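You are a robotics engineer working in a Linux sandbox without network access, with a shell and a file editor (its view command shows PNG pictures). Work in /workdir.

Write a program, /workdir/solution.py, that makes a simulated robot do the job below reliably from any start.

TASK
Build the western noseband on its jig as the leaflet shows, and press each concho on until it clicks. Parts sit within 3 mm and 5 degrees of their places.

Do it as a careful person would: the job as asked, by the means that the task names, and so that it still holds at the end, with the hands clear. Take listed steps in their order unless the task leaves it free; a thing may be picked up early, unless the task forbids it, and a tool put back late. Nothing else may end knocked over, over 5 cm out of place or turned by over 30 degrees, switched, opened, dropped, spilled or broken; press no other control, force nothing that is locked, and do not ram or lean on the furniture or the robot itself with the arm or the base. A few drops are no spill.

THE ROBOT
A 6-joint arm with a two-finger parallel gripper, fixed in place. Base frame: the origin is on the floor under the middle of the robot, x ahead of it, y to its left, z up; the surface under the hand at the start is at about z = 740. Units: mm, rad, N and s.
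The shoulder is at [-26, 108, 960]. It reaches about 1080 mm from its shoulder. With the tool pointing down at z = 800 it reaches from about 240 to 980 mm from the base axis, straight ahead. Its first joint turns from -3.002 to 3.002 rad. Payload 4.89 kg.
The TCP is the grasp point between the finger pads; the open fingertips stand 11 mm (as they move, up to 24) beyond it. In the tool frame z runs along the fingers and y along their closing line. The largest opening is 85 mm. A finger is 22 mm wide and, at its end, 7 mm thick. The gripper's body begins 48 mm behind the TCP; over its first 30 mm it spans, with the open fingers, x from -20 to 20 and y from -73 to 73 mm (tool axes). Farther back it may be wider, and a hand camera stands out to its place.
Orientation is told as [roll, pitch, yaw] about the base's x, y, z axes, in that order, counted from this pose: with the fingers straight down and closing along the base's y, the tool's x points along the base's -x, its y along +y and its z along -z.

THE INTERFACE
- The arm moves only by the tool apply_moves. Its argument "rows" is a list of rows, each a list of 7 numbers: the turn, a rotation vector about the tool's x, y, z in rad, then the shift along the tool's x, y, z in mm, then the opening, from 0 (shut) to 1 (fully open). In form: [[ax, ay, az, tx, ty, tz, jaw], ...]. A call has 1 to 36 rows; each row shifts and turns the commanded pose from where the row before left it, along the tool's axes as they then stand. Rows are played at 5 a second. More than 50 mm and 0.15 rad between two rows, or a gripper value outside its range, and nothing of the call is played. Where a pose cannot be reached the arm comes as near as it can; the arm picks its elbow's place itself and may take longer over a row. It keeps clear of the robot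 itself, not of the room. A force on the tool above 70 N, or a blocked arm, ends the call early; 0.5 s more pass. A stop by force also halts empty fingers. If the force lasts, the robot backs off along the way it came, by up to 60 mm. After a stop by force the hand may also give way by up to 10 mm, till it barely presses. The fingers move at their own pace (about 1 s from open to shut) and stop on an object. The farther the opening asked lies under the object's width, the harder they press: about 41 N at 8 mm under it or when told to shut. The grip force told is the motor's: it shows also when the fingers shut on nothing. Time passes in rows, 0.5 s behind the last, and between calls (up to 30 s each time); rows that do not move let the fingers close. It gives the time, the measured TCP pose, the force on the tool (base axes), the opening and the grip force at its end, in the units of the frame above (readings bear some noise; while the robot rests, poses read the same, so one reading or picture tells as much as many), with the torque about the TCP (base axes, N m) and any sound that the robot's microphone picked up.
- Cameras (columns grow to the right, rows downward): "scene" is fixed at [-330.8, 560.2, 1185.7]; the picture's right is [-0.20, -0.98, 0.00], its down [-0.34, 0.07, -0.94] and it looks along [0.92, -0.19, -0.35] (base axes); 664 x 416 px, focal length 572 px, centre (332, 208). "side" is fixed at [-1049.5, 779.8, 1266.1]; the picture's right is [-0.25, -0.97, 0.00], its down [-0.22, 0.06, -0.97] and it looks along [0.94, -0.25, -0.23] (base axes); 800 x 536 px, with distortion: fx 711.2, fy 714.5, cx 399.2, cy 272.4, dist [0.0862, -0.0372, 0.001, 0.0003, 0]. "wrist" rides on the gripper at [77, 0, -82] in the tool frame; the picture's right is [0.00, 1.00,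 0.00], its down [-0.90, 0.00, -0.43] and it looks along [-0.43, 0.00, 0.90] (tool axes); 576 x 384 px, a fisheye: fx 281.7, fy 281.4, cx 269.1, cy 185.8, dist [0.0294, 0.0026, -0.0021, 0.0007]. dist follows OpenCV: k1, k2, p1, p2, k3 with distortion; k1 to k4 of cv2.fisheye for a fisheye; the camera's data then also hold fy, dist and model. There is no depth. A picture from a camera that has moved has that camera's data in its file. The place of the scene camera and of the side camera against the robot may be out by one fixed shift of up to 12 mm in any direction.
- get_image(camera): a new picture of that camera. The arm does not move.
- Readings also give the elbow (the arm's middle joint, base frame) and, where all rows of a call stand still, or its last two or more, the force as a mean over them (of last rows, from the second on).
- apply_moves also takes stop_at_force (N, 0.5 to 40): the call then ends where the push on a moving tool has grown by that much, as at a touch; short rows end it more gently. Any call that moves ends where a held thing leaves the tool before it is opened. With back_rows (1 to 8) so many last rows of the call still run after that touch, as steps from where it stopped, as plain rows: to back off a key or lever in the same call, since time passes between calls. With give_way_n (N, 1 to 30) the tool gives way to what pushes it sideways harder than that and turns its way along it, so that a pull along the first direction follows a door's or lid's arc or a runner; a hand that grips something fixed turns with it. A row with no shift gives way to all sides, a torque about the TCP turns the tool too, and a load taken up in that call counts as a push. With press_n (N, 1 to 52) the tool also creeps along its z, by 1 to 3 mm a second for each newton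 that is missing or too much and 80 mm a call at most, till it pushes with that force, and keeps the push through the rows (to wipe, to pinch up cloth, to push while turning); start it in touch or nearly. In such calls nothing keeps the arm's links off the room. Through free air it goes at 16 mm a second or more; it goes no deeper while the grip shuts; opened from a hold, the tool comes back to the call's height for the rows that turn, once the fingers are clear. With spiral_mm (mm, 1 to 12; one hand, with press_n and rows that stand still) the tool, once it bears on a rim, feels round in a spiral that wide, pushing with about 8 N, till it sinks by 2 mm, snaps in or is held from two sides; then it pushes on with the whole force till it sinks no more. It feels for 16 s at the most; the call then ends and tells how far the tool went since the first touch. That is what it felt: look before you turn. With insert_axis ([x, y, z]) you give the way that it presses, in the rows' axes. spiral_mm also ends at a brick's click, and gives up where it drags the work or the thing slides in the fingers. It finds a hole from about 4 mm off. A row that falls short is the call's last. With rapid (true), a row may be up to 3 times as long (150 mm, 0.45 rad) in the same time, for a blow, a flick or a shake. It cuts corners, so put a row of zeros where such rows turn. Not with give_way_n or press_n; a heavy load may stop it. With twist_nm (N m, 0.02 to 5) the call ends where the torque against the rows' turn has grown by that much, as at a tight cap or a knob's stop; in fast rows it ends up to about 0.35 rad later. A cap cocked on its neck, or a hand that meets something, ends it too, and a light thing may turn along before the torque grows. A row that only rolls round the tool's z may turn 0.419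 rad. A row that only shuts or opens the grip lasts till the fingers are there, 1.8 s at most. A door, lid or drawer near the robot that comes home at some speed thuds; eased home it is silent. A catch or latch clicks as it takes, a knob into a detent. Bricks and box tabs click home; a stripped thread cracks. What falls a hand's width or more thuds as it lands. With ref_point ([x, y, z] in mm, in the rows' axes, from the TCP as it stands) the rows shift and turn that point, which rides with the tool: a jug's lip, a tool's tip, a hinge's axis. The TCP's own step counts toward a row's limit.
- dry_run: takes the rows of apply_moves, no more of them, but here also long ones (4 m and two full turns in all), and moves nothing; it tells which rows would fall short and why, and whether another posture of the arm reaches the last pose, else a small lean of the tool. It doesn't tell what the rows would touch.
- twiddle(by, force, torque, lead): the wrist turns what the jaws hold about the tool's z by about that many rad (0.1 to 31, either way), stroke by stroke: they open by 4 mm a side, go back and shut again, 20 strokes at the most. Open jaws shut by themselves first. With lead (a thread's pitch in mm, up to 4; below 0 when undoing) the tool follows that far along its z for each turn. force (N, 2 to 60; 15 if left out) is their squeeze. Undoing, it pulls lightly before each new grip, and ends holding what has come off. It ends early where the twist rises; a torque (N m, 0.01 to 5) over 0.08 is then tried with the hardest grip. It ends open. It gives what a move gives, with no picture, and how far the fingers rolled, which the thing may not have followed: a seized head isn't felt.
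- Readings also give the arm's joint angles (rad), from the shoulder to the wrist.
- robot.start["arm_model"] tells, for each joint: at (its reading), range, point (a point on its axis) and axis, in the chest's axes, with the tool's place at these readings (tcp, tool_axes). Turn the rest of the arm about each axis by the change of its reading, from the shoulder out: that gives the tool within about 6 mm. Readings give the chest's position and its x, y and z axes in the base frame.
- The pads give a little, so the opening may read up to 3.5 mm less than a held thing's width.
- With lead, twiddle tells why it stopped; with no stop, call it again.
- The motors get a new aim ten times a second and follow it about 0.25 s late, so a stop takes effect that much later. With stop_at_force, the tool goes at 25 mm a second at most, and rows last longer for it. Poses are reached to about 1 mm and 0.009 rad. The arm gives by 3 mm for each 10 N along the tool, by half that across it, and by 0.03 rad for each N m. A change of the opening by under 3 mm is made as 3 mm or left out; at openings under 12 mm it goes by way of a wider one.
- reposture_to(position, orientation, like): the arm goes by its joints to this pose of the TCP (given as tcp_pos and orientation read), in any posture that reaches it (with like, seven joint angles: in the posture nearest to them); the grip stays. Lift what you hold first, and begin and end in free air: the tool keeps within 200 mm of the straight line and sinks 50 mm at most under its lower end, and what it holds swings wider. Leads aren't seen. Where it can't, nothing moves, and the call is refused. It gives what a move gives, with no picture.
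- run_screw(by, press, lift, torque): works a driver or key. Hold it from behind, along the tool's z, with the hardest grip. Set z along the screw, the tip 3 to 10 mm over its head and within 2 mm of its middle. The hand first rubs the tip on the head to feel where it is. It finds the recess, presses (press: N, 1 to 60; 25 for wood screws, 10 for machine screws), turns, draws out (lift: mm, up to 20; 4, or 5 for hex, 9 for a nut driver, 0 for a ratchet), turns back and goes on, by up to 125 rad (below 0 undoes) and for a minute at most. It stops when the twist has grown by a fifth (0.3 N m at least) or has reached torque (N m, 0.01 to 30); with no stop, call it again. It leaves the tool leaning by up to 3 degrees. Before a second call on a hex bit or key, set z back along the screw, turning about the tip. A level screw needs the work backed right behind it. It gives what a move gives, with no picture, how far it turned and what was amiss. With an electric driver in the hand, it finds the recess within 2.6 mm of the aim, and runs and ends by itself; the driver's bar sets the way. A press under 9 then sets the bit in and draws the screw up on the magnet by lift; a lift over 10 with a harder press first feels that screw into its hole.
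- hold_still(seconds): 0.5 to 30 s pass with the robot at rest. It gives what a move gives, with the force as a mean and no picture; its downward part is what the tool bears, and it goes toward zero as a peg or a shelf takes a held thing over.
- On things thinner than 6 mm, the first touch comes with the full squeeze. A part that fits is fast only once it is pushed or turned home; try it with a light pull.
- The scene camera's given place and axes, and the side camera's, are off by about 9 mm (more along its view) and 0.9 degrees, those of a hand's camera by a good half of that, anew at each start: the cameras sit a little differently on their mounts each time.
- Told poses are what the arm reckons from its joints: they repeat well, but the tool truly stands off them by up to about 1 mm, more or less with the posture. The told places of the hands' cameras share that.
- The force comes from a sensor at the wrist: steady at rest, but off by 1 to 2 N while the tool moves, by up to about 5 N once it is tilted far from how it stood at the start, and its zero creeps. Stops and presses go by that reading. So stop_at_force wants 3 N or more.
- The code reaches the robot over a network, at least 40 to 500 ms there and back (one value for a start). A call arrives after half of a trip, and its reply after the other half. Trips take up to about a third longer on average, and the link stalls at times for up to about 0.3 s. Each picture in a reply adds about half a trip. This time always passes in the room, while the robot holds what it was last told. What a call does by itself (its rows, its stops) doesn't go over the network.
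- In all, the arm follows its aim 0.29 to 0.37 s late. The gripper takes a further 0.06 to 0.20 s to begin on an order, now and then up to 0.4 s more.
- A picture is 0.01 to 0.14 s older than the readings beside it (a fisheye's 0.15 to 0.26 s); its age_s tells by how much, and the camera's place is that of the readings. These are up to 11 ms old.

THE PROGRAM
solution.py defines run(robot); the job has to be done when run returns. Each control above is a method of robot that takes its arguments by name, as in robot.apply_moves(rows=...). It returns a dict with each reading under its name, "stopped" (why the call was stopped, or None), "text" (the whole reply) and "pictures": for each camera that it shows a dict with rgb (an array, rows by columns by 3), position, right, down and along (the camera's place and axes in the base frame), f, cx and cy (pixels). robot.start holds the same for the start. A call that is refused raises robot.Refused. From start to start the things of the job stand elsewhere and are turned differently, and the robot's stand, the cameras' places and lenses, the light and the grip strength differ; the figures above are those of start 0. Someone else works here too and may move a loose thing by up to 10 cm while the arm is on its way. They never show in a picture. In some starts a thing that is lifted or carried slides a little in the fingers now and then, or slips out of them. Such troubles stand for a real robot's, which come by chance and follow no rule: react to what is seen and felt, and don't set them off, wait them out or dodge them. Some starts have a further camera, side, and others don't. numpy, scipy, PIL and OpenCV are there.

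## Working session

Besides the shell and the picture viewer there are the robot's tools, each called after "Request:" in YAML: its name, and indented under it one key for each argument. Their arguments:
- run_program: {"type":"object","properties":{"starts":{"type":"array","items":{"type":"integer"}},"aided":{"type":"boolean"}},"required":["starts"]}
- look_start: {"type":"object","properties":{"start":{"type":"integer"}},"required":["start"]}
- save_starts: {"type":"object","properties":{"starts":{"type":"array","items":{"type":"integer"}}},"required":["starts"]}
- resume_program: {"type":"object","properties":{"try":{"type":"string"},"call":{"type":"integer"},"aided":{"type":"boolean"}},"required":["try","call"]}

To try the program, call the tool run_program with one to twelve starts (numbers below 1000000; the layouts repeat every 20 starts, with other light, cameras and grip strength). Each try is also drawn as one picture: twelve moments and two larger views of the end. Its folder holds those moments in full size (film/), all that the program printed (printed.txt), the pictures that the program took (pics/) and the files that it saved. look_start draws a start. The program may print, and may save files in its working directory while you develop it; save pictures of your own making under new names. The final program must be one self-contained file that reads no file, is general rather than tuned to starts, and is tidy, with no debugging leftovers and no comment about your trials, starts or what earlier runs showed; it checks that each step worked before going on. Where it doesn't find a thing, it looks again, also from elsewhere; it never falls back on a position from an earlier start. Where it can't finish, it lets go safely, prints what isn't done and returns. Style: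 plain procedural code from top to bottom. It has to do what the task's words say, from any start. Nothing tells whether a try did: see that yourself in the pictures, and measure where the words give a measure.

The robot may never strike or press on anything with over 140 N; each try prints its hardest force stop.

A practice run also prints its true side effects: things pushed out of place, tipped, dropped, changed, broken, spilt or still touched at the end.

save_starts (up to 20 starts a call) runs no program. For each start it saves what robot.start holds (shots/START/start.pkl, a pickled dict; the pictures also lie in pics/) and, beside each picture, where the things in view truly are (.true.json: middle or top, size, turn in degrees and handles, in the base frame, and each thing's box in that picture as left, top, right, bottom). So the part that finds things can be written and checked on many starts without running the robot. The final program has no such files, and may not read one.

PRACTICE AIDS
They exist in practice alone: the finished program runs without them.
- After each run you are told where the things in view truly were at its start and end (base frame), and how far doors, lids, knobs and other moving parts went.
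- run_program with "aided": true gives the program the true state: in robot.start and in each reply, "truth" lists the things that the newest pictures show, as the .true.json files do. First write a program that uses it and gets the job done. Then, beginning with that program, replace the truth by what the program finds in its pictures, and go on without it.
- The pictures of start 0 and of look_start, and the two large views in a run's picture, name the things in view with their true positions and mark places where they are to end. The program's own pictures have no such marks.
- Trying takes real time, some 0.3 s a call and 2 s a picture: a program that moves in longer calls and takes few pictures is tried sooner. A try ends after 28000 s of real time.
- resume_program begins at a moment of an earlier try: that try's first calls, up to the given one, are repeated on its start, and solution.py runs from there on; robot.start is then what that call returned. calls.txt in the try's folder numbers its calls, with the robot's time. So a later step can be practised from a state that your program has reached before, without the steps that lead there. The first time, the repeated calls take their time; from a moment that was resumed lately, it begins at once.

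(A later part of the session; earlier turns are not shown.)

```bash
cd /workdir && cat src/a_head.py src/b*.py src/c*.py
```

```text
"""Builds the western noseband on its jig, guided by the hand camera and by touch.

Lengths are in mm and angles in rad. A pose is a pair (position, rotation matrix) in the base frame.
A part's own frame has its origin under its hole, x along the noseband and z up.
"""
from collections import namedtuple
from types import SimpleNamespace

import cv2
import numpy as np
from scipy.interpolate import CubicSpline
from scipy.ndimage import label, map_coordinates
from scipy.optimize import least_squares
from scipy.signal import fftconvolve
from scipy.spatial.transform import Rotation

UP = np.array([0.0, 0.0, 1.0])
BENCH_Z = 740.0
BOARD, STAND, JIG_HEIGHT = 9.0, 17.5, 20.0
POCKETS = (-112, -60, 0, 60, 112)
POST_LYING, ON_EDGE, FALLEN = np.radians([109, 80, 25])
FULL_OPEN = 85.0

# The leaflet's steps: the part, its place along the jig and the height of its underside over the jig's top.
Step = namedtuple("Step", "name along height")
STEPS = [Step(name, along, height) for name, places, height in (
    ("post", POCKETS, -3), ("black strap", [0], 0), ("tan strap", [0], 3),
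    ("diamond", [0], 6), ("black rosette", [-60, 60], 6),
    ("dee clip", [-112, 112], 6), ("natural rosette", [0], 9), ("red rosette", [-60, 60], 9),
    ("star concho", [0], 12), ("silver concho", [-60, 60], 12), ("brass concho", [-112, 112], 12),
) for along in places]


class Mishap(Exception):
    """Something went wrong that another attempt may put right."""


class Trouble(Exception):
    """The job cannot go on."""


# ---------------------------------------------------------------- geometry

def turn_z(angle):
    return Rotation.from_euler("z", angle).as_matrix()


def wrap(angle, period=2 * np.pi):
    return (angle + period / 2) % period - period / 2


def yaw_of(rot):
    return np.arctan2(rot[1, 0], rot[0, 0])


def flat(angle):
    return np.array([np.cos(angle), np.sin(angle), 0.0])


def compose(pose, inner):
    return pose[0] + pose[1] @ inner[0], pose[1] @ inner[1]


def relative(pose, frame):
    return (pose[0] - frame[0]) @ frame[1], frame[1].T @ pose[1]


def shifted(pose, change, axes=np.eye(3)):
    return pose[0] + axes @ change[:3], Rotation.from_rotvec(axes @ change[3:6]).as_matrix() @ pose[1]


def lean_of(rot):
    return np.arccos(np.clip(rot[2, 2], -1, 1))


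def lean_way(rot):
    return np.arctan2(rot[1, 2], rot[0, 2])


def swing(direction):
    """The least rotation that takes the vertical to a direction."""
    axis = np.cross(UP, direction)
    angle = np.arccos(np.clip(direction[2], -1, 1))
    return Rotation.from_rotvec(angle * axis / (np.linalg.norm(axis) + 1e-12)).as_matrix()


def tilted(lean, toward):
    return Rotation.from_rotvec(lean * flat(toward + np.pi / 2)).as_matrix()


def twist_of(rot):
    return yaw_of(swing(rot[:, 2]).T @ rot)


def nearest_yaw(yaw, period, wanted):
    return wanted + wrap(yaw - wanted, period) if period else wanted


def apart(one, other):
    return np.linalg.norm(one[:2] - other[:2])


def level_grid(centre, reach, pitch):
    steps = np.arange(-reach, reach, pitch)
    return np.stack(np.broadcast_arrays(centre[0] + steps, centre[1] + steps[:, None], centre[2]), -1)


# ---------------------------------------------------------------- shapes of the parts

def circle(radius, x=0.0, lobes=0, depth=0.0):
    angle = np.linspace(0, 2 * np.pi, 360, endpoint=False)
    radii = radius - depth * (1 - np.abs(np.cos(lobes * (angle - np.pi / 2) / 2)))
    return np.stack([x + radii * np.cos(angle), radii * np.sin(angle)], 1)


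def box(x0, x1, half_width):
    return np.array([[x0, -half_width], [x1, -half_width], [x1, half_width], [x0, half_width]], float)


def star(rays, tip, valley):
    angle = np.pi / 2 + np.arange(2 * rays) * np.pi / rays
    return np.tile([tip, valley], rays)[:, None] * np.stack([np.cos(angle), np.sin(angle)], 1)


def strap(inset):
    half_width = CubicSpline([0, 30, 60, 90, 110, 119], [37.1, 35.2, 29.7, 22.1, 16.8, 15.1], bc_type="clamped")
    x = np.linspace(0, 119, 35)
    corner = np.linspace(np.pi / 2, 0, 8)
    quarter = np.vstack([np.stack([x, half_width(x) - inset * np.hypot(1, half_width(x, 1))], 1),
                         [124.5, 7.1] + (8 - inset) * np.stack([np.cos(corner), np.sin(corner)], 1)])
    half = np.vstack([quarter[::-1], quarter[1:] * [-1, 1]])
    return np.vstack([half, -half])


def rim(outline, z, face=1, wall=1, step=1.5):
    """Points along a closed outline: place, tangent and the normals of the two faces that meet there."""
    closed = np.vstack([outline, outline[:1]])
    length = np.r_[0, np.cumsum(np.linalg.norm(np.diff(closed, axis=0), axis=1))]
    stations = np.linspace(0, length[-1], max(16, int(length[-1] / step)), endpoint=False) + step / 2
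    at = lambda s: np.stack([np.interp(s % length[-1], length, closed[:, k]) for k in (0, 1)] + [z + 0 * s], 1)
    tangent = at(stations + 0.3) - at(stations - 0.3)
    tangent /= np.linalg.norm(tangent, axis=1, keepdims=True)
    return np.stack([at(stations), tangent, 0 * tangent + face * UP, wall * np.cross(tangent, UP)], 1)


def leather(outline, step):
    """Only the silhouette of a piece of leather shows, as its top and its cut edge have one colour."""
    top, bottom = rim(outline, 3, step=step), rim(outline, 0, face=-1, step=step)
    top[:, 2] = top[:, 3] = 0.35 * UP - top[:, 3]
    return [top, bottom]


def marks(z, *outlines, step=1.0):
    return [rim(outline, z, wall=0, step=step) for outline in outlines]


def part(colour, outline, height, edges, width, period, across=np.pi / 2, grip_x=0.0):
    """period: turn after which it looks the same; across, width, grip_x: the line along which it is gripped."""
    return SimpleNamespace(colour=colour, outline=outline, size=np.linalg.norm(outline, axis=1).max(), height=height,
                           edges=np.vstack(edges), width=width, period=period, across=across, grip_x=grip_x)


def strap_part(colour, inset, stitches=()):
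    holes = [circle(3, x) for x in POCKETS]
    edges = leather(strap(inset), 2) + marks(3, *holes) + marks(3, *map(strap, stitches), step=4)
    return part(colour, strap(inset), 3, edges, 74.2 - 2 * inset, np.pi)


def rosette(colour, radius):
    outline = circle(radius, lobes=18, depth=radius / 10.5)
    edges = leather(outline, 0.8) + marks(3, circle(3), step=0.6)
    return part(colour, outline, 3, edges, 2 * radius, np.pi / 9, across=None)


def concho(colour, radius, face, pattern, period):
    edges = [rim(circle(radius), 5.5), rim(circle(radius), 0, face=-1), rim(circle(2.6), 0, face=-1, wall=0, step=0.3)]
    edges += marks(8, circle(face), pattern, step=0.8)
    return part(colour, circle(radius), 8, edges, 2 * radius, period, across=None)


RHOMBUS = np.array([[34.9, 0], [0, 28.7], [-34.9, 0], [0, -28.7]])
DEE_BLOCK = box(-13.5, 22.5, 11.5)
DEE_RING = np.vstack([[[21, -14.3]], circle(14.3, 28)[np.r_[270:360:10, 0:91:10]], [[21, 14.3]]])
DEE_GAP = np.vstack([[[23, -11.3]], circle(11.3, 28)[np.r_[270:360:10, 0:91:10]], [[23, 11.3]]])
DEE_BOW = np.vstack([DEE_RING, DEE_GAP[::-1]])
DEE_MIDDLE = np.array([30.0, 0.0, 0.0])
JIG_TOP = box(-143.3, 143.3, 50.3)
JIG_MARGIN = np.vstack([JIG_TOP, JIG_TOP[:1], strap(-2), strap(-2)[:1]])
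PARTS = {
    "jig": part("white", JIG_MARGIN, 0, marks(0, JIG_TOP, step=2), 104, np.pi),
    "post": part("brass", circle(8), 3, [rim(circle(8), 3.2, step=0.8), rim(circle(8), 0.6, face=-1, step=0.8)],
                 5, 0, across=None),
    "black strap": strap_part("black", 0),
    "tan strap": strap_part("tan", 1.5, stitches=(4.4, 5.8)),
    "diamond": part("teal", RHOMBUS, 3, leather(RHOMBUS, 1) + marks(3, circle(3), step=0.6), 44.3, np.pi,
                    across=np.arctan2(34.9, 28.7)),
    "black rosette": rosette("black", 21),
    "red rosette": rosette("red", 17),
    "natural rosette": rosette("wood", 20),
    "dee clip": part("grey", np.vstack([DEE_BLOCK[:2], DEE_BOW, DEE_BLOCK[2:]]), 6,
                     [rim(box(-13.1, 22.1, 11.1), 6, step=1), rim(DEE_BLOCK, 0, face=-1, step=1)]
                     + marks(6, circle(3), step=0.6) + marks(3, DEE_BOW),
                     23, 2 * np.pi, grip_x=2.0),
    "star concho": concho("grey", 15.7, 13.1, star(5, 12.9, 5.4), 2 * np.pi / 5),
    "silver concho": concho("grey", 12.2, 9.7, star(12, 9.5, 6.7), np.pi / 6),
    "brass concho": concho("brass", 9.3, 6.9, circle(4.7), 0),
}
EMPTY_JIG = np.vstack(marks(0, JIG_TOP, step=4) + marks(0, *[circle(8.25, x) for x in POCKETS], step=2))


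def lathe(*profile):
    return np.vstack([np.c_[circle(radius)[::20], np.full(18, z)] for radius, z in profile])


FLANGE, SHANK = lathe((8, 0), (8, 3)), lathe((2.5, 3), (2.5, 17), (1.2, 20))


def solids_of(name):
    """The convex pieces of a post or a concho, and the height of its middle."""
    radius = PARTS[name].size
    return ((FLANGE, SHANK), 6) if name == "post" else ([lathe((radius, 0), (radius, 5.5), (radius - 2.5, 8))], 4)


def body_of(name, pose):
    """Points on the edges of a part at a pose."""
    return pose[0] + (np.vstack([FLANGE, SHANK]) if name == "post" else PARTS[name].edges[:, 0]) @ pose[1].T


def post_edges(viewpoint):
    """The flange's rims and the shank's silhouette, as seen from a point in the post's frame."""
    sight = (viewpoint - 10 * UP) / np.linalg.norm(viewpoint - 10 * UP)
    side = np.cross(UP, sight) / (np.hypot(*sight[:2]) + 1e-9)
    top = np.cross(sight, side)
    shank = [[way * 2.4 * side + z * UP, UP, sight, sight] for z in np.arange(3.5, 18, 0.6) for way in (1, -1)]
    tip = [[19 * UP + 1.6 * (np.cos(a) * side + np.sin(a) * top), np.cos(a) * top - np.sin(a) * side, sight, sight]
           for a in np.linspace(0.2, np.pi - 0.2, 10)]
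    return np.vstack([PARTS["post"].edges, shank, tip])


def edges_of(name):
    return post_edges if name == "post" else PARTS[name].edges


# ---------------------------------------------------------------- the arm

HAND_DOWN = np.diag([-1.0, 1.0, -1.0])
arm = SimpleNamespace()


def pointing(yaw, pitch=0.0):
    """The tool's axes when it faces along yaw, its camera behind it. Pitch swings the fingers toward the camera."""
    return Rotation.from_euler("yz", [pitch, yaw]).as_matrix() @ HAND_DOWN


def heading(position):
    return np.arctan2(position[1] - arm.pivot[1], position[0] - arm.pivot[0])


def attitude(position, rot):
    """The tool's lean, as two angles in its own level axes, and its yaw within the range of the wrist."""
    yaw = nearest_yaw(twist_of(rot @ HAND_DOWN), 2 * np.pi, heading(position) - 0.2)
    return np.r_[Rotation.from_matrix(turn_z(-yaw) @ rot @ HAND_DOWN).as_rotvec()[:2], yaw]


def measured():
    rot = Rotation.from_euler("xyz", arm.reading["orientation"]).as_matrix() @ HAND_DOWN
    return np.array(arm.reading["tcp_pos"], float) + arm.bias, rot


def rows_to(position, rot, step):
    start, end = attitude(arm.position, arm.rot), attitude(position, rot)
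    count = int(np.ceil(max(np.linalg.norm(position - arm.position) / step, np.linalg.norm(end - start) / 0.13, 1)))
    rows, before = [], arm.rot
    for *lean, yaw in np.linspace(start, end, count + 1)[1:]:
        after = turn_z(yaw) @ Rotation.from_rotvec([*lean, 0]).as_matrix() @ HAND_DOWN
        turn, shift = Rotation.from_matrix(before.T @ after).as_rotvec(), (position - arm.position) / count @ before
        rows.append(np.r_[turn, shift, arm.opening / FULL_OPEN].tolist())
        before = after
    return rows


def move(position=None, rot=None, opening=None, step=40.0, rest=0, touch=None):
    """Moves in a straight line; what is left out stays as it is. Tells whether a touch of that force ended the move."""
    start = arm.position
    position, rot = start if position is None else position, arm.rot if rot is None else rot
    arm.opening = arm.opening if opening is None else min(opening, FULL_OPEN)
    rows = rows_to(position, rot, step) + rest * [[0.0] * 6 + [arm.opening / FULL_OPEN]]
    for first in range(0, len(rows), 36):
        arm.reading = arm.robot.apply_moves(rows=rows[first:first + 36], **({"stop_at_force": touch} if touch else {}))
        arm.clicked |= any(sound in arm.reading["text"] for sound in ("snap", "click"))
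        if arm.reading["stopped"]:
            break
    stopped = arm.reading["stopped"] or ""
    arm.position, arm.rot = position, rot
    if touch and "force" in stopped:
        way = (position - start) / np.linalg.norm(position - start)
        arm.position = start + way * (way @ (measured()[0] - start))
    elif stopped:
        arm.position, arm.rot = measured()
    if arm.load and ("left the tool" in stopped or arm.reading["gripper_width"] < arm.least_width):
        arm.load, arm.lost = [], arm.position
        raise Mishap("the part slipped out of the fingers")
    if "left the tool" in stopped:
        return move(position, rot, opening, step, rest, touch)
    if stopped and not touch:
        raise Mishap("the arm was stopped: " + stopped)
    return bool(stopped)


def feel_down(position, step, force, slack):
    """Sinks toward a place until something is felt. A touch more than slack above it is tried again, a little harder.

    Returns how far above the place the tool stays, or None if it felt nothing.
    """
    for push in (force, force + 2):
        if not move(position, step=step, rest=1, touch=push):
            return None
        short = measured()[0][2] - position[2]
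        note("felt", short, arm.reading["force"])
        if short < slack:
            break
    return short


def settle(position, tolerance=0.4, tries=3):
    """Nudges the tool until it reads the wanted place."""
    for _ in range(tries):
        miss = position - measured()[0]
        if np.linalg.norm(miss * [1, 1, 0.5]) < tolerance:
            return
        arm.position = position - 0.8 * miss
        move(position, rest=1)


def reachable(position, rot):
    return "fall short" not in arm.robot.dry_run(rows=rows_to(position, rot, 100.0))["text"]


def look():
    """A picture from the hand camera. Its pose also shows whether the arm fell short of where it was sent."""
    data = arm.robot.get_image(camera="wrist")["pictures"]["wrist"]
    pic = read_picture(data, arm.reading["gripper_width"], arm.load)
    position, rot = tool_pose(pic)
    arm.bias = arm.bias + 0.3 * (position - measured()[0])
    shift, turn = position - arm.position, Rotation.from_matrix(rot @ arm.rot.T)
    share = 1.0 if np.linalg.norm(shift) > 4.5 or turn.magnitude() > 0.018 else 0.15
    if share == 1: note("resync", shift, turn.magnitude() * 1000)
    arm.position, arm.rot = shifted((arm.position, arm.rot), share * np.r_[shift, turn.as_rotvec()])
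    return pic


def wake(robot):
    arm.robot, arm.reading, arm.bias = robot, robot.start, np.zeros(3)
    arm.pivot = np.array(robot.start["arm_model"]["point"][0][:2])
    arm.position, arm.rot = measured()
    arm.opening, arm.load, arm.lost, arm.clicked = FULL_OPEN, [], None, False
    eye.error, eye.cast = np.zeros(6), None
```

```bash
cd /workdir && cat src/d_vision.py
```

```text
# ---------------------------------------------------------------- the hand camera

# Log ratios of red and of blue to green, after white balance.
SWATCHES = [("bench", -0.22, -0.09), ("bench", -0.32, -0.10), ("wood", 0.13, -0.25), ("wood", 0.19, -0.38),
            ("wood", 0.24, -0.28), ("wood", 0.32, -0.38), ("tan", 0.65, -0.56), ("tan", 0.50, -0.40),
            ("red", 1.10, -0.10), ("red", 0.55, -0.03), ("teal", -0.90, 0.03), ("grey", -0.01, 0.03),
            ("grey", 0.08, 0.0), ("brass", 0.19, -0.66), ("brass", 0.30, -1.10), ("brass", 0.02, -0.45)]

MOUNT = np.array([77.0, 0.0, -82.0]), Rotation.from_euler("zy", [90, -25.5], degrees=True).as_matrix()
eye = SimpleNamespace()


def finger_reach(opening):
    """How far the fingertips stand beyond the TCP."""
    return np.sqrt(57.15 ** 2 - (opening / 2 - 6) ** 2) - 33.15


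def read_picture(data, opening, load=()):
    axes = Rotation.from_matrix(np.stack([data["right"], data["down"], data["along"]], 1)).as_matrix()
    rgb = data["rgb"].astype(np.float32)
    soft = cv2.GaussianBlur(rgb, (0, 0), 0.8)
    red, green, blue = cv2.split(soft)
    contrast = cv2.merge([soft.mean(2), 1.5 * (red - green), blue - green])
    contrast /= 0.5 + cv2.GaussianBlur(soft.mean(2), (0, 0), 6)[..., None] / 200
    return SimpleNamespace(told=(np.array(data["position"], float), axes), opening=opening, load=load,
                           rgb=soft, contrast=contrast, colours=None,
                           focal=np.array([data["f"], data.get("fy", data["f"])]),
                           centre=np.array([data["cx"], data["cy"]]), dist=np.array(data["dist"], float))


def camera_pose(pic, error=None):
    error = eye.error if error is None else error
    position, axes = pic.told
    return position + axes @ error[:3], axes @ Rotation.from_rotvec(error[3:]).as_matrix()


def tool_pose(pic):
    rot = pic.told[1] @ MOUNT[1].T
    return pic.told[0] - rot @ MOUNT[0], rot


def project(pic, points, error=None):
    position, axes = camera_pose(pic, error)
    local = (points - position) @ axes
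    radius = np.hypot(local[..., 0], local[..., 1]) + 1e-9
    angle = np.arctan2(radius, local[..., 2])
    bent = angle * np.polyval([*pic.dist[::-1], 1], np.minimum(angle, 1.4) ** 2)
    return pic.centre + pic.focal * local[..., :2] * (bent / radius)[..., None]


def clear_view(pic, past_load=True):
    """Mask of the pixels that the hand, and what it holds, leave free."""
    mask = np.zeros(pic.rgb.shape[:2], np.uint8)
    cv2.circle(mask, tuple(pic.centre.astype(int).tolist()), int(1.05 * pic.focal[0]), 1, -1)
    position, rot = tool_pose(pic)
    tip, pad = finger_reach(pic.opening), pic.opening / 2
    finger = [(12.5, pad - 0.7, pad + 9, tip + 0.7), (12.5, pad - 0.7, pad + 18, tip - 38)]
    knuckle = [(20, pad + 1, pad + 40, tip - 33), (20, 2, 75, -56), (38, 0, 75, -66)]
    hand = [position + np.array([[sx * x, sy * y, z] for x, *ys, z in solid for y in ys for sx in (1, -1)]) @ rot.T
            for solid in (finger, knuckle) for sy in (1, -1)]
    for points in hand + [position + load @ rot.T for load in pic.load if past_load]:
        points = np.vstack([points, (points[:, None] + points[None]).reshape(-1, 3) / 2])
        cv2.fillConvexPoly(mask, cv2.convexHull(project(pic, points).round().astype(np.int32)), 0)
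    mask[:2] = mask[-2:] = mask[:, :2] = mask[:, -2:] = 0
    return mask


def chroma(rgb):
    logs = np.log(rgb + 3)
    return logs[..., [0, 2]] - logs[..., 1:2], logs.mean(-1)


def balance_white(pics, centre):
    """The bench, the largest green area round centre, tells the colour cast of the light."""
    grid = level_grid(centre, 330, 6.0)
    rgb = np.vstack([sample(pic.rgb, project(pic, grid))[steepness(pic, grid) > 0.6] for pic in pics])
    ratios = chroma(rgb[rgb[:, 1] > 40])[0]
    green = np.median(ratios[ratios[:, 0] <= np.percentile(ratios[:, 0], 25)], 0)
    for _ in range(4):
        green = np.median(ratios[np.linalg.norm(ratios - green, axis=1) < 0.08], 0)
    eye.cast = green - SWATCHES[0][1:]


def colour_map(pic, colour):
    """Which pixels of a picture show a colour."""
    if pic.colours is None:
        ratios, level = chroma(pic.rgb)
        nearest = np.argmin([((ratios - eye.cast - swatch[1:]) ** 2).sum(-1) for swatch in SWATCHES], 0)
        masks = {name: np.isin(nearest, [k for k, swatch in enumerate(SWATCHES) if swatch[0] == name])
                 for name in {swatch[0] for swatch in SWATCHES}}
        glare = masks["grey"] & (pic.rgb[..., 0] > 215) & (ratios[..., 1] < min(eye.cast[1], 0) / 2 - 0.11)
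        masks["wood"], masks["grey"] = masks["wood"] | glare, masks["grey"] & ~glare
        free = clear_view(pic) > 0
        level -= np.median(np.r_[level[masks["bench"] & free] + 0.75, level[masks["wood"] & free] + 0.4, 5.0])
        white, black = masks["grey"] & (level > -0.55), masks["grey"] & (level < -0.95)
        # Where brass blurs into white, the mixture has the colour of wood.
        next_to = lambda mask: cv2.dilate(np.uint8(mask), np.ones((5, 5))) > 0
        masks["brass"] |= masks["wood"] & next_to(masks["brass"]) & next_to(white)
        pic.colours = dict(masks, white=white, black=black, ground=masks["bench"] | masks["wood"])
    return pic.colours[colour].astype(np.float32)


def sample(image, pixels):
    return cv2.remap(image, pixels.astype(np.float32), None, cv2.INTER_LINEAR)


def steepness(pic, grid):
    """The sine of the angle at which a picture looks down on each spot, or zero where it does not show it."""
    sight = camera_pose(pic)[0] - grid
    return sight[..., 2] / np.linalg.norm(sight, axis=-1) * sample(clear_view(pic), project(pic, grid))


def plan_view(pics, colours, grid):
    """Maps of colours on a level grid, each spot from the picture that sees it most steeply, and of what was seen."""
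    best, maps = np.full(grid.shape[:2], 0.45), np.zeros((len(colours) + 1, *grid.shape[:2]), np.float32)
    for pic in pics:
        pixels, steep = project(pic, grid), steepness(pic, grid)
        layers = [sample(colour_map(pic, colour), pixels) for colour in colours] + [np.ones_like(maps[0])]
        maps, best = np.where(steep > best, layers, maps), np.maximum(best, steep)
    return maps


def peaks(scores, grid, centre, reach, gap):
    """Indices of the best spots within reach of centre, at least a gap apart, the best first."""
    scores = np.where(np.abs(grid - centre).max(-1) > reach, 0, scores)
    found = []
    while scores.max() > 0.25 and len(found) < 16:
        found.append(np.unravel_index(scores.argmax(), scores.shape))
        scores[np.linalg.norm(grid - grid[found[-1]], axis=-1) < gap] = 0
    return found


def stencil(outline, yaw, pitch, half):
    """The corners of a turned outline in a small picture of it, in sixteenths of a cell."""
    return (16 * (half + outline @ turn_z(yaw)[:2, :2].T / pitch)).astype(np.int32)


def share_under(image, kernel):
    return cv2.filter2D(image, -1, (kernel / abs(kernel).sum()).astype(np.float32), borderType=cv2.BORDER_CONSTANT)


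def colour_fit(shape, pics, grid, bodies, surround):
    """How well each turn of a part's body shows in its own colour, with something else all round it."""
    own, ground, seen = plan_view(pics, (shape.colour, "ground"), grid)
    outer, scores = ground if surround == "ground" else seen - own, []
    for body in bodies:
        hull = cv2.fillConvexPoly(0 * body, cv2.convexHull(cv2.findNonZero(body)), 255)
        gap = cv2.distanceTransform(255 - hull, cv2.DIST_L2, 5)
        inside, around = (share_under(image, kernel) / np.maximum(share_under(seen, kernel), 0.8)
                          for image, kernel in ((own, body), (outer, (gap > 1.5) & (gap < 4.5))))
        scores.append(inside * around)
    return scores


def grain(image):
    """The run of the edges in an image, as complex numbers with twice the angle of the edges' normals."""
    down, right = np.gradient(image, axis=(0, 1))
    return ((right + 1j * down) ** 2).sum(-1)


def edge_fit(shape, pics, grid, bodies):
    """How well each turn of a part's body shows by the run of its edges, whatever it lies on."""
    patterns = [grain(cv2.GaussianBlur(body / 255, (0, 0), 0.7)[..., None]) for body in bodies]
    scores = np.zeros((len(bodies), *grid.shape[:2]))
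    for pic in pics:
        pixels = project(pic, grid)
        edge = grain(sample(pic.contrast, pixels)) * (steepness(pic, grid) > 0.6)
        edge, own = edge / (abs(edge) + 4), sample(colour_map(pic, shape.colour), pixels)
        for score, body, pattern in zip(scores, bodies, patterns):
            fit = fftconvolve(edge, pattern[::-1, ::-1].conj() / abs(pattern).sum(), "same").real
            np.maximum(score, fit * share_under(own, body), out=score)
    return scores


def spot(name, pics, centre, reach, surround="ground"):
    """Rough poses of a kind of part with its top at the height of centre, as (score, pose), the best first.

    surround tells what it lies on: "ground" (the bench or a board), any "other" colour, or "anything" at all.
    """
    shape = PARTS[name]
    by_edge = surround == "anything" or shape.colour == "wood"
    pitch = max(1.5, shape.size / 35) if by_edge else max(1.0, shape.size / 35, min(reach / 200, shape.size / 6))
    grid, half = level_grid(centre, reach + shape.size, pitch), int(shape.size / pitch) + 7
    yaws = [0.0] if shape.across is None else np.arange(0, shape.period, max(7 / shape.size, 0.06))
    outline = circle(0.96 * shape.size) if by_edge and "rosette" in name else shape.outline
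    bodies = [cv2.fillPoly(np.zeros((2 * half + 1,) * 2, np.uint8), [stencil(outline, yaw, pitch, half)], 255, shift=4)
              for yaw in yaws]
    scores = edge_fit(shape, pics, grid, bodies) if by_edge else colour_fit(shape, pics, grid, bodies, surround)
    best, which = np.max(scores, 0), np.argmax(scores, 0)
    return [(best[index], (grid[index] - shape.height * UP, turn_z(yaws[which[index]])))
            for index in peaks(best, grid, centre, reach, shape.size + 8)]


def triangulate(pics, points):
    """Where the lines of sight meet that run from each picture's camera through its point."""
    normal, pull = np.zeros((3, 3)), np.zeros(3)
    for pic, point in zip(pics, points):
        sight = point - camera_pose(pic)[0]
        across = np.eye(3) - np.outer(sight, sight) / (sight @ sight)
        normal, pull = normal + across, pull + across @ point
    return np.linalg.solve(normal, pull)


def spot_tumbled(name, pics, near):
    """Rough poses of a post or a concho near a pose, whether it stands, leans or lies, the best first."""
    solids, middle = solids_of(name)
    centre = near[0] + middle * near[1][:, 2]
    grid = np.vstack([level_grid(centre + z * UP, 17, 1.0) for z in range(-16, 26)])
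    leans = ((0, 1), (0.4, 6), (0.75, 12)) + (((1.3, 14), (1.9, 18)) if name == "post" else ((np.pi / 2, 18),))
    rots = [tilted(lean, toward) for lean, count in leans for toward in np.arange(count) * 2 * np.pi / count]
    scores = np.zeros((len(rots), *grid.shape[:2]))
    for pic in pics:
        focus = project(pic, centre)
        crop = lambda image: cv2.getRectSubPix(image, (281, 281), tuple(focus.tolist()))
        shine = np.maximum(colour_map(pic, PARTS[name].colour), 0.5 * colour_map(pic, "white"))
        shine, pixels = crop(shine * clear_view(pic)), project(pic, grid) - focus + 140
        for score, rot in zip(scores, rots):
            body = np.zeros((91, 91), np.uint8)
            for solid in solids:
                corners = project(pic, centre + (solid - middle * UP) @ rot.T) - focus + 45
                cv2.fillConvexPoly(body, cv2.convexHull((16 * corners).astype(np.int32)), 1, shift=4)
            ring = cv2.dilate(body, np.ones((11, 11))) - body
            score += sample(cv2.filter2D(shine, -1, body / body.sum() - ring / ring.sum()), pixels)
    scores = scores.reshape(len(rots), -1)
    sides = [np.eye(3)] if name == "post" else [np.eye(3), tilted(np.pi, 0)]
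    return [(grid.reshape(-1, 3)[scores[k].argmax()] - middle * (rots[k] @ side)[:, 2], rots[k] @ side)
            for k in dict.fromkeys([*np.argsort(-scores.max(1))[:3], 0]) if k == 0 or scores[k].max() > 0.25 * len(pics)
            for side in sides]


def outline_fit(pic, shape, centre, rots, grid):
    """How well a part's edges show in a picture, for each of its turns and each place of a grid round centre."""
    focus, blur = project(pic, centre), 1 + shape.size / 25
    edge = grain(cv2.getRectSubPix(pic.contrast[..., 0], (361, 361), tuple(focus.tolist()))[..., None])
    edge = edge / (abs(edge) + 4)
    edge = [cv2.GaussianBlur(layer.astype(np.float32), (0, 0), blur)[::2, ::2] for layer in (edge.real, edge.imag)]
    cells, scores = (project(pic, grid) - focus + 180) / 2, []
    for rot in rots:
        pixels, normals, shown = edges_in(pic, shape.edges, (centre, rot))
        columns, rows = np.clip((pixels[shown] - focus) / 2 + 45, 0, 90).round().astype(int).T
        pattern = np.zeros((91, 91), complex)
        np.add.at(pattern, (rows, columns), (normals[shown] @ [1, 1j]) ** 2 / max(shown.sum(), 1))
        fit = cv2.filter2D(edge[0], -1, pattern.real) + cv2.filter2D(edge[1], -1, pattern.imag)
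        scores.append(sample(fit, cells))
    return np.array(scores)


def spot_on_edge(name, pics, near, lean):
    """Rough poses of a flat part that stands on its edge near a pose and leans about so much, the best first."""
    shape = PARTS[name]
    sides = (shape.across, -shape.across) if shape.across else (0.0,)
    rots = [tilted(lean, toward) @ turn_z(toward + side) for side in sides for toward in np.arange(30) * np.pi / 15]
    poses = [(near[0] + 8 * UP, None)]
    for reach in (24, 10):
        centre = poses[0][0]
        grid = np.vstack([level_grid(centre + z * UP, reach, 1.2) for z in np.arange(-reach, reach, 1.5)])
        scores = sum(outline_fit(pic, shape, centre, rots, grid) for pic in pics).reshape(len(rots), -1)
        poses = [(grid.reshape(-1, 3)[scores[k].argmax()], rots[k]) for k in np.argsort(-scores.max(1))[:3]]
    return poses


def colour_share(pic, name, pose):
    """How much of a part's top face, where it would be seen, has the part's colour."""
    shape = PARTS[name]
    points = np.c_[np.vstack([0.5 * shape.outline, 0.8 * shape.outline]), np.full(2 * len(shape.outline), shape.height)]
    points = np.vstack([points, SHANK * [0.3, 0.3, 0.8]]) if name == "post" else points
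    pixels = project(pic, pose[0] + points @ pose[1].T)[None]
    shown = sample(clear_view(pic, False), pixels)
    return (shown * sample(colour_map(pic, shape.colour), pixels)).sum() / max(shown.sum(), 1)


def colour_around(pic, name, pose):
    """How much of what shows just outside a part has the part's own colour."""
    free = clear_view(pic)
    body = cv2.fillConvexPoly(0 * free, cv2.convexHull(project(pic, body_of(name, pose)).astype(np.int32)), 1)
    ring = free * (cv2.dilate(body, np.ones((21, 21))) - cv2.dilate(body, np.ones((7, 7))))
    return (ring * colour_map(pic, PARTS[name].colour)).sum() / max(ring.sum(), 1)


def edges_in(pic, edges, pose, error=None):
    """Where a model's edges fall in a picture: pixels, normals there, and which edges face the camera."""
    position, rot = pose
    viewpoint = (camera_pose(pic, error)[0] - position) @ rot
    if callable(edges):
        edges = edges(viewpoint)
    sight = viewpoint - edges[:, 0]
    sight /= np.linalg.norm(sight, axis=1, keepdims=True)
    facing = np.maximum((sight * edges[:, 2]).sum(1), (sight * edges[:, 3]).sum(1)) > 0.15
    pixels, ahead = project(pic, position + np.stack([edges[:, 0], edges[:, 0] + 0.1 * edges[:, 1]]) @ rot.T, error)
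    along = (ahead - pixels) / (np.linalg.norm(ahead - pixels, axis=1, keepdims=True) + 1e-9)
    return pixels, along[:, ::-1] * [1, -1], facing


def edge_candidates(pic, pixels, normals, span):
    """The strongest colour edges across each model point: their offsets in pixels and strengths from 0 to 1."""
    offsets = np.arange(-span, span + 0.1, 0.5)
    at = (pixels[:, None] + normals[:, None] * offsets[:, None]).astype(np.float32)
    profile = cv2.remap(pic.contrast, at, None, cv2.INTER_CUBIC, borderMode=cv2.BORDER_REPLICATE)
    slope = np.linalg.norm(profile[:, 2:] - profile[:, :-2], axis=-1)
    left, middle, right = slope[:, :-2], slope[:, 1:-1], slope[:, 2:]
    crests = np.where((middle > left) & (middle >= right), middle, 0)
    places = offsets[2:-2] + 0.25 * (right - left) / np.maximum(2 * middle - left - right, 1e-6)
    order = np.argsort(-crests, 1)[:, :5]
    crests = np.take_along_axis(crests, order, 1)
    return np.take_along_axis(places, order, 1), crests ** 2 / (crests ** 2 + 5.0 ** 2)


def match_edges(pics, masks, outline_at, spread):
    """Finds the parameters, within about their spread of zero, that lay a model's edges on those in the pictures.

    outline_at(pic, parameters) gives what edges_in gives. Returns the parameters and, for each
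    picture, the share of the model's edges that were found.
    """
    free = np.diag(spread)[:, np.asarray(spread) > 0]
    state = np.zeros(free.shape[1])
    for wide in (True, False, False):
        slopes, offsets, strengths, owner = [], [], [], []
        for k, (pic, mask) in enumerate(zip(pics, masks)):
            pixels, normals, shown = outline_at(pic, free @ state)
            shown &= map_coordinates(mask, pixels.T[::-1], order=0) > 0
            if not shown.any():
                continue
            moved = [outline_at(pic, free @ (state + step))[0] - pixels for step in 0.01 * np.eye(len(state))]
            slopes.append(np.einsum("kij,ij->ik", moved, normals)[shown] / 0.01)
            span = np.clip(2.2 * np.linalg.norm(slopes[-1], axis=1).max(), 5, 40) if wide else 4
            offset, strength = edge_candidates(pic, pixels[shown], normals[shown], span)
            offsets.append(offset), strengths.append(strength), owner.append(np.full(len(offset), k))
        if not slopes:
            return free @ state, np.zeros(len(pics))
        slopes, offsets, strengths, owner = map(np.concatenate, (slopes, offsets, strengths, owner))

        def agree(trials, blur):
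            misses = offsets - (trials @ slopes.T)[..., None]
            weights = strengths * np.exp(-0.5 * (misses / blur) ** 2)
            choice = weights.argmax(-1)[..., None]
            return np.take_along_axis(weights, choice, -1)[..., 0], np.take_along_axis(misses, choice, -1)[..., 0]

        trials, blurs = np.zeros((1, len(state))), [1.0, 0.8, 0.7]
        if wide:
            coarse = max(1.5, 0.4 * np.linalg.norm(slopes, axis=1).mean())
            trials = np.vstack([trials, 0.8 * np.random.default_rng(0).normal(size=(300, len(state)))])
            trials = trials[np.r_[0, np.argsort(-agree(trials, coarse)[0].sum(1))[:15]]]
            blurs = np.geomspace(coarse, 0.8, 10)
        for blur in blurs:
            weights, misses = agree(trials, blur)
            normal = np.einsum("ti,ij,ik->tjk", weights, slopes, slopes, optimize=True) + 4 * np.eye(len(state))
            pull = (weights * misses) @ slopes - 4 * (state + trials)
            trials = trials + np.linalg.solve(normal, pull[..., None])[..., 0]
        weights = agree(trials, 0.8)[0]
        best = (weights.sum(1) - 2 * ((state + trials) ** 2).sum(1)).argmax()
        state = state + trials[best]
    found, sought = np.bincount(owner, weights[best], len(pics)), np.bincount(owner, minlength=len(pics))
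    return free @ state, found / np.maximum(sought, 30)


def fit_pose(pics, edges, pose, spread, axes=np.eye(3), past_load=True):
    """Refines a pose; spread tells how far it may be off along and about the given axes."""
    outline_at = lambda pic, change: edges_in(pic, edges, shifted(pose, change, axes))
    change, support = match_edges(pics, [clear_view(pic, past_load) for pic in pics], outline_at, spread)
    return shifted(pose, change, axes), support
```

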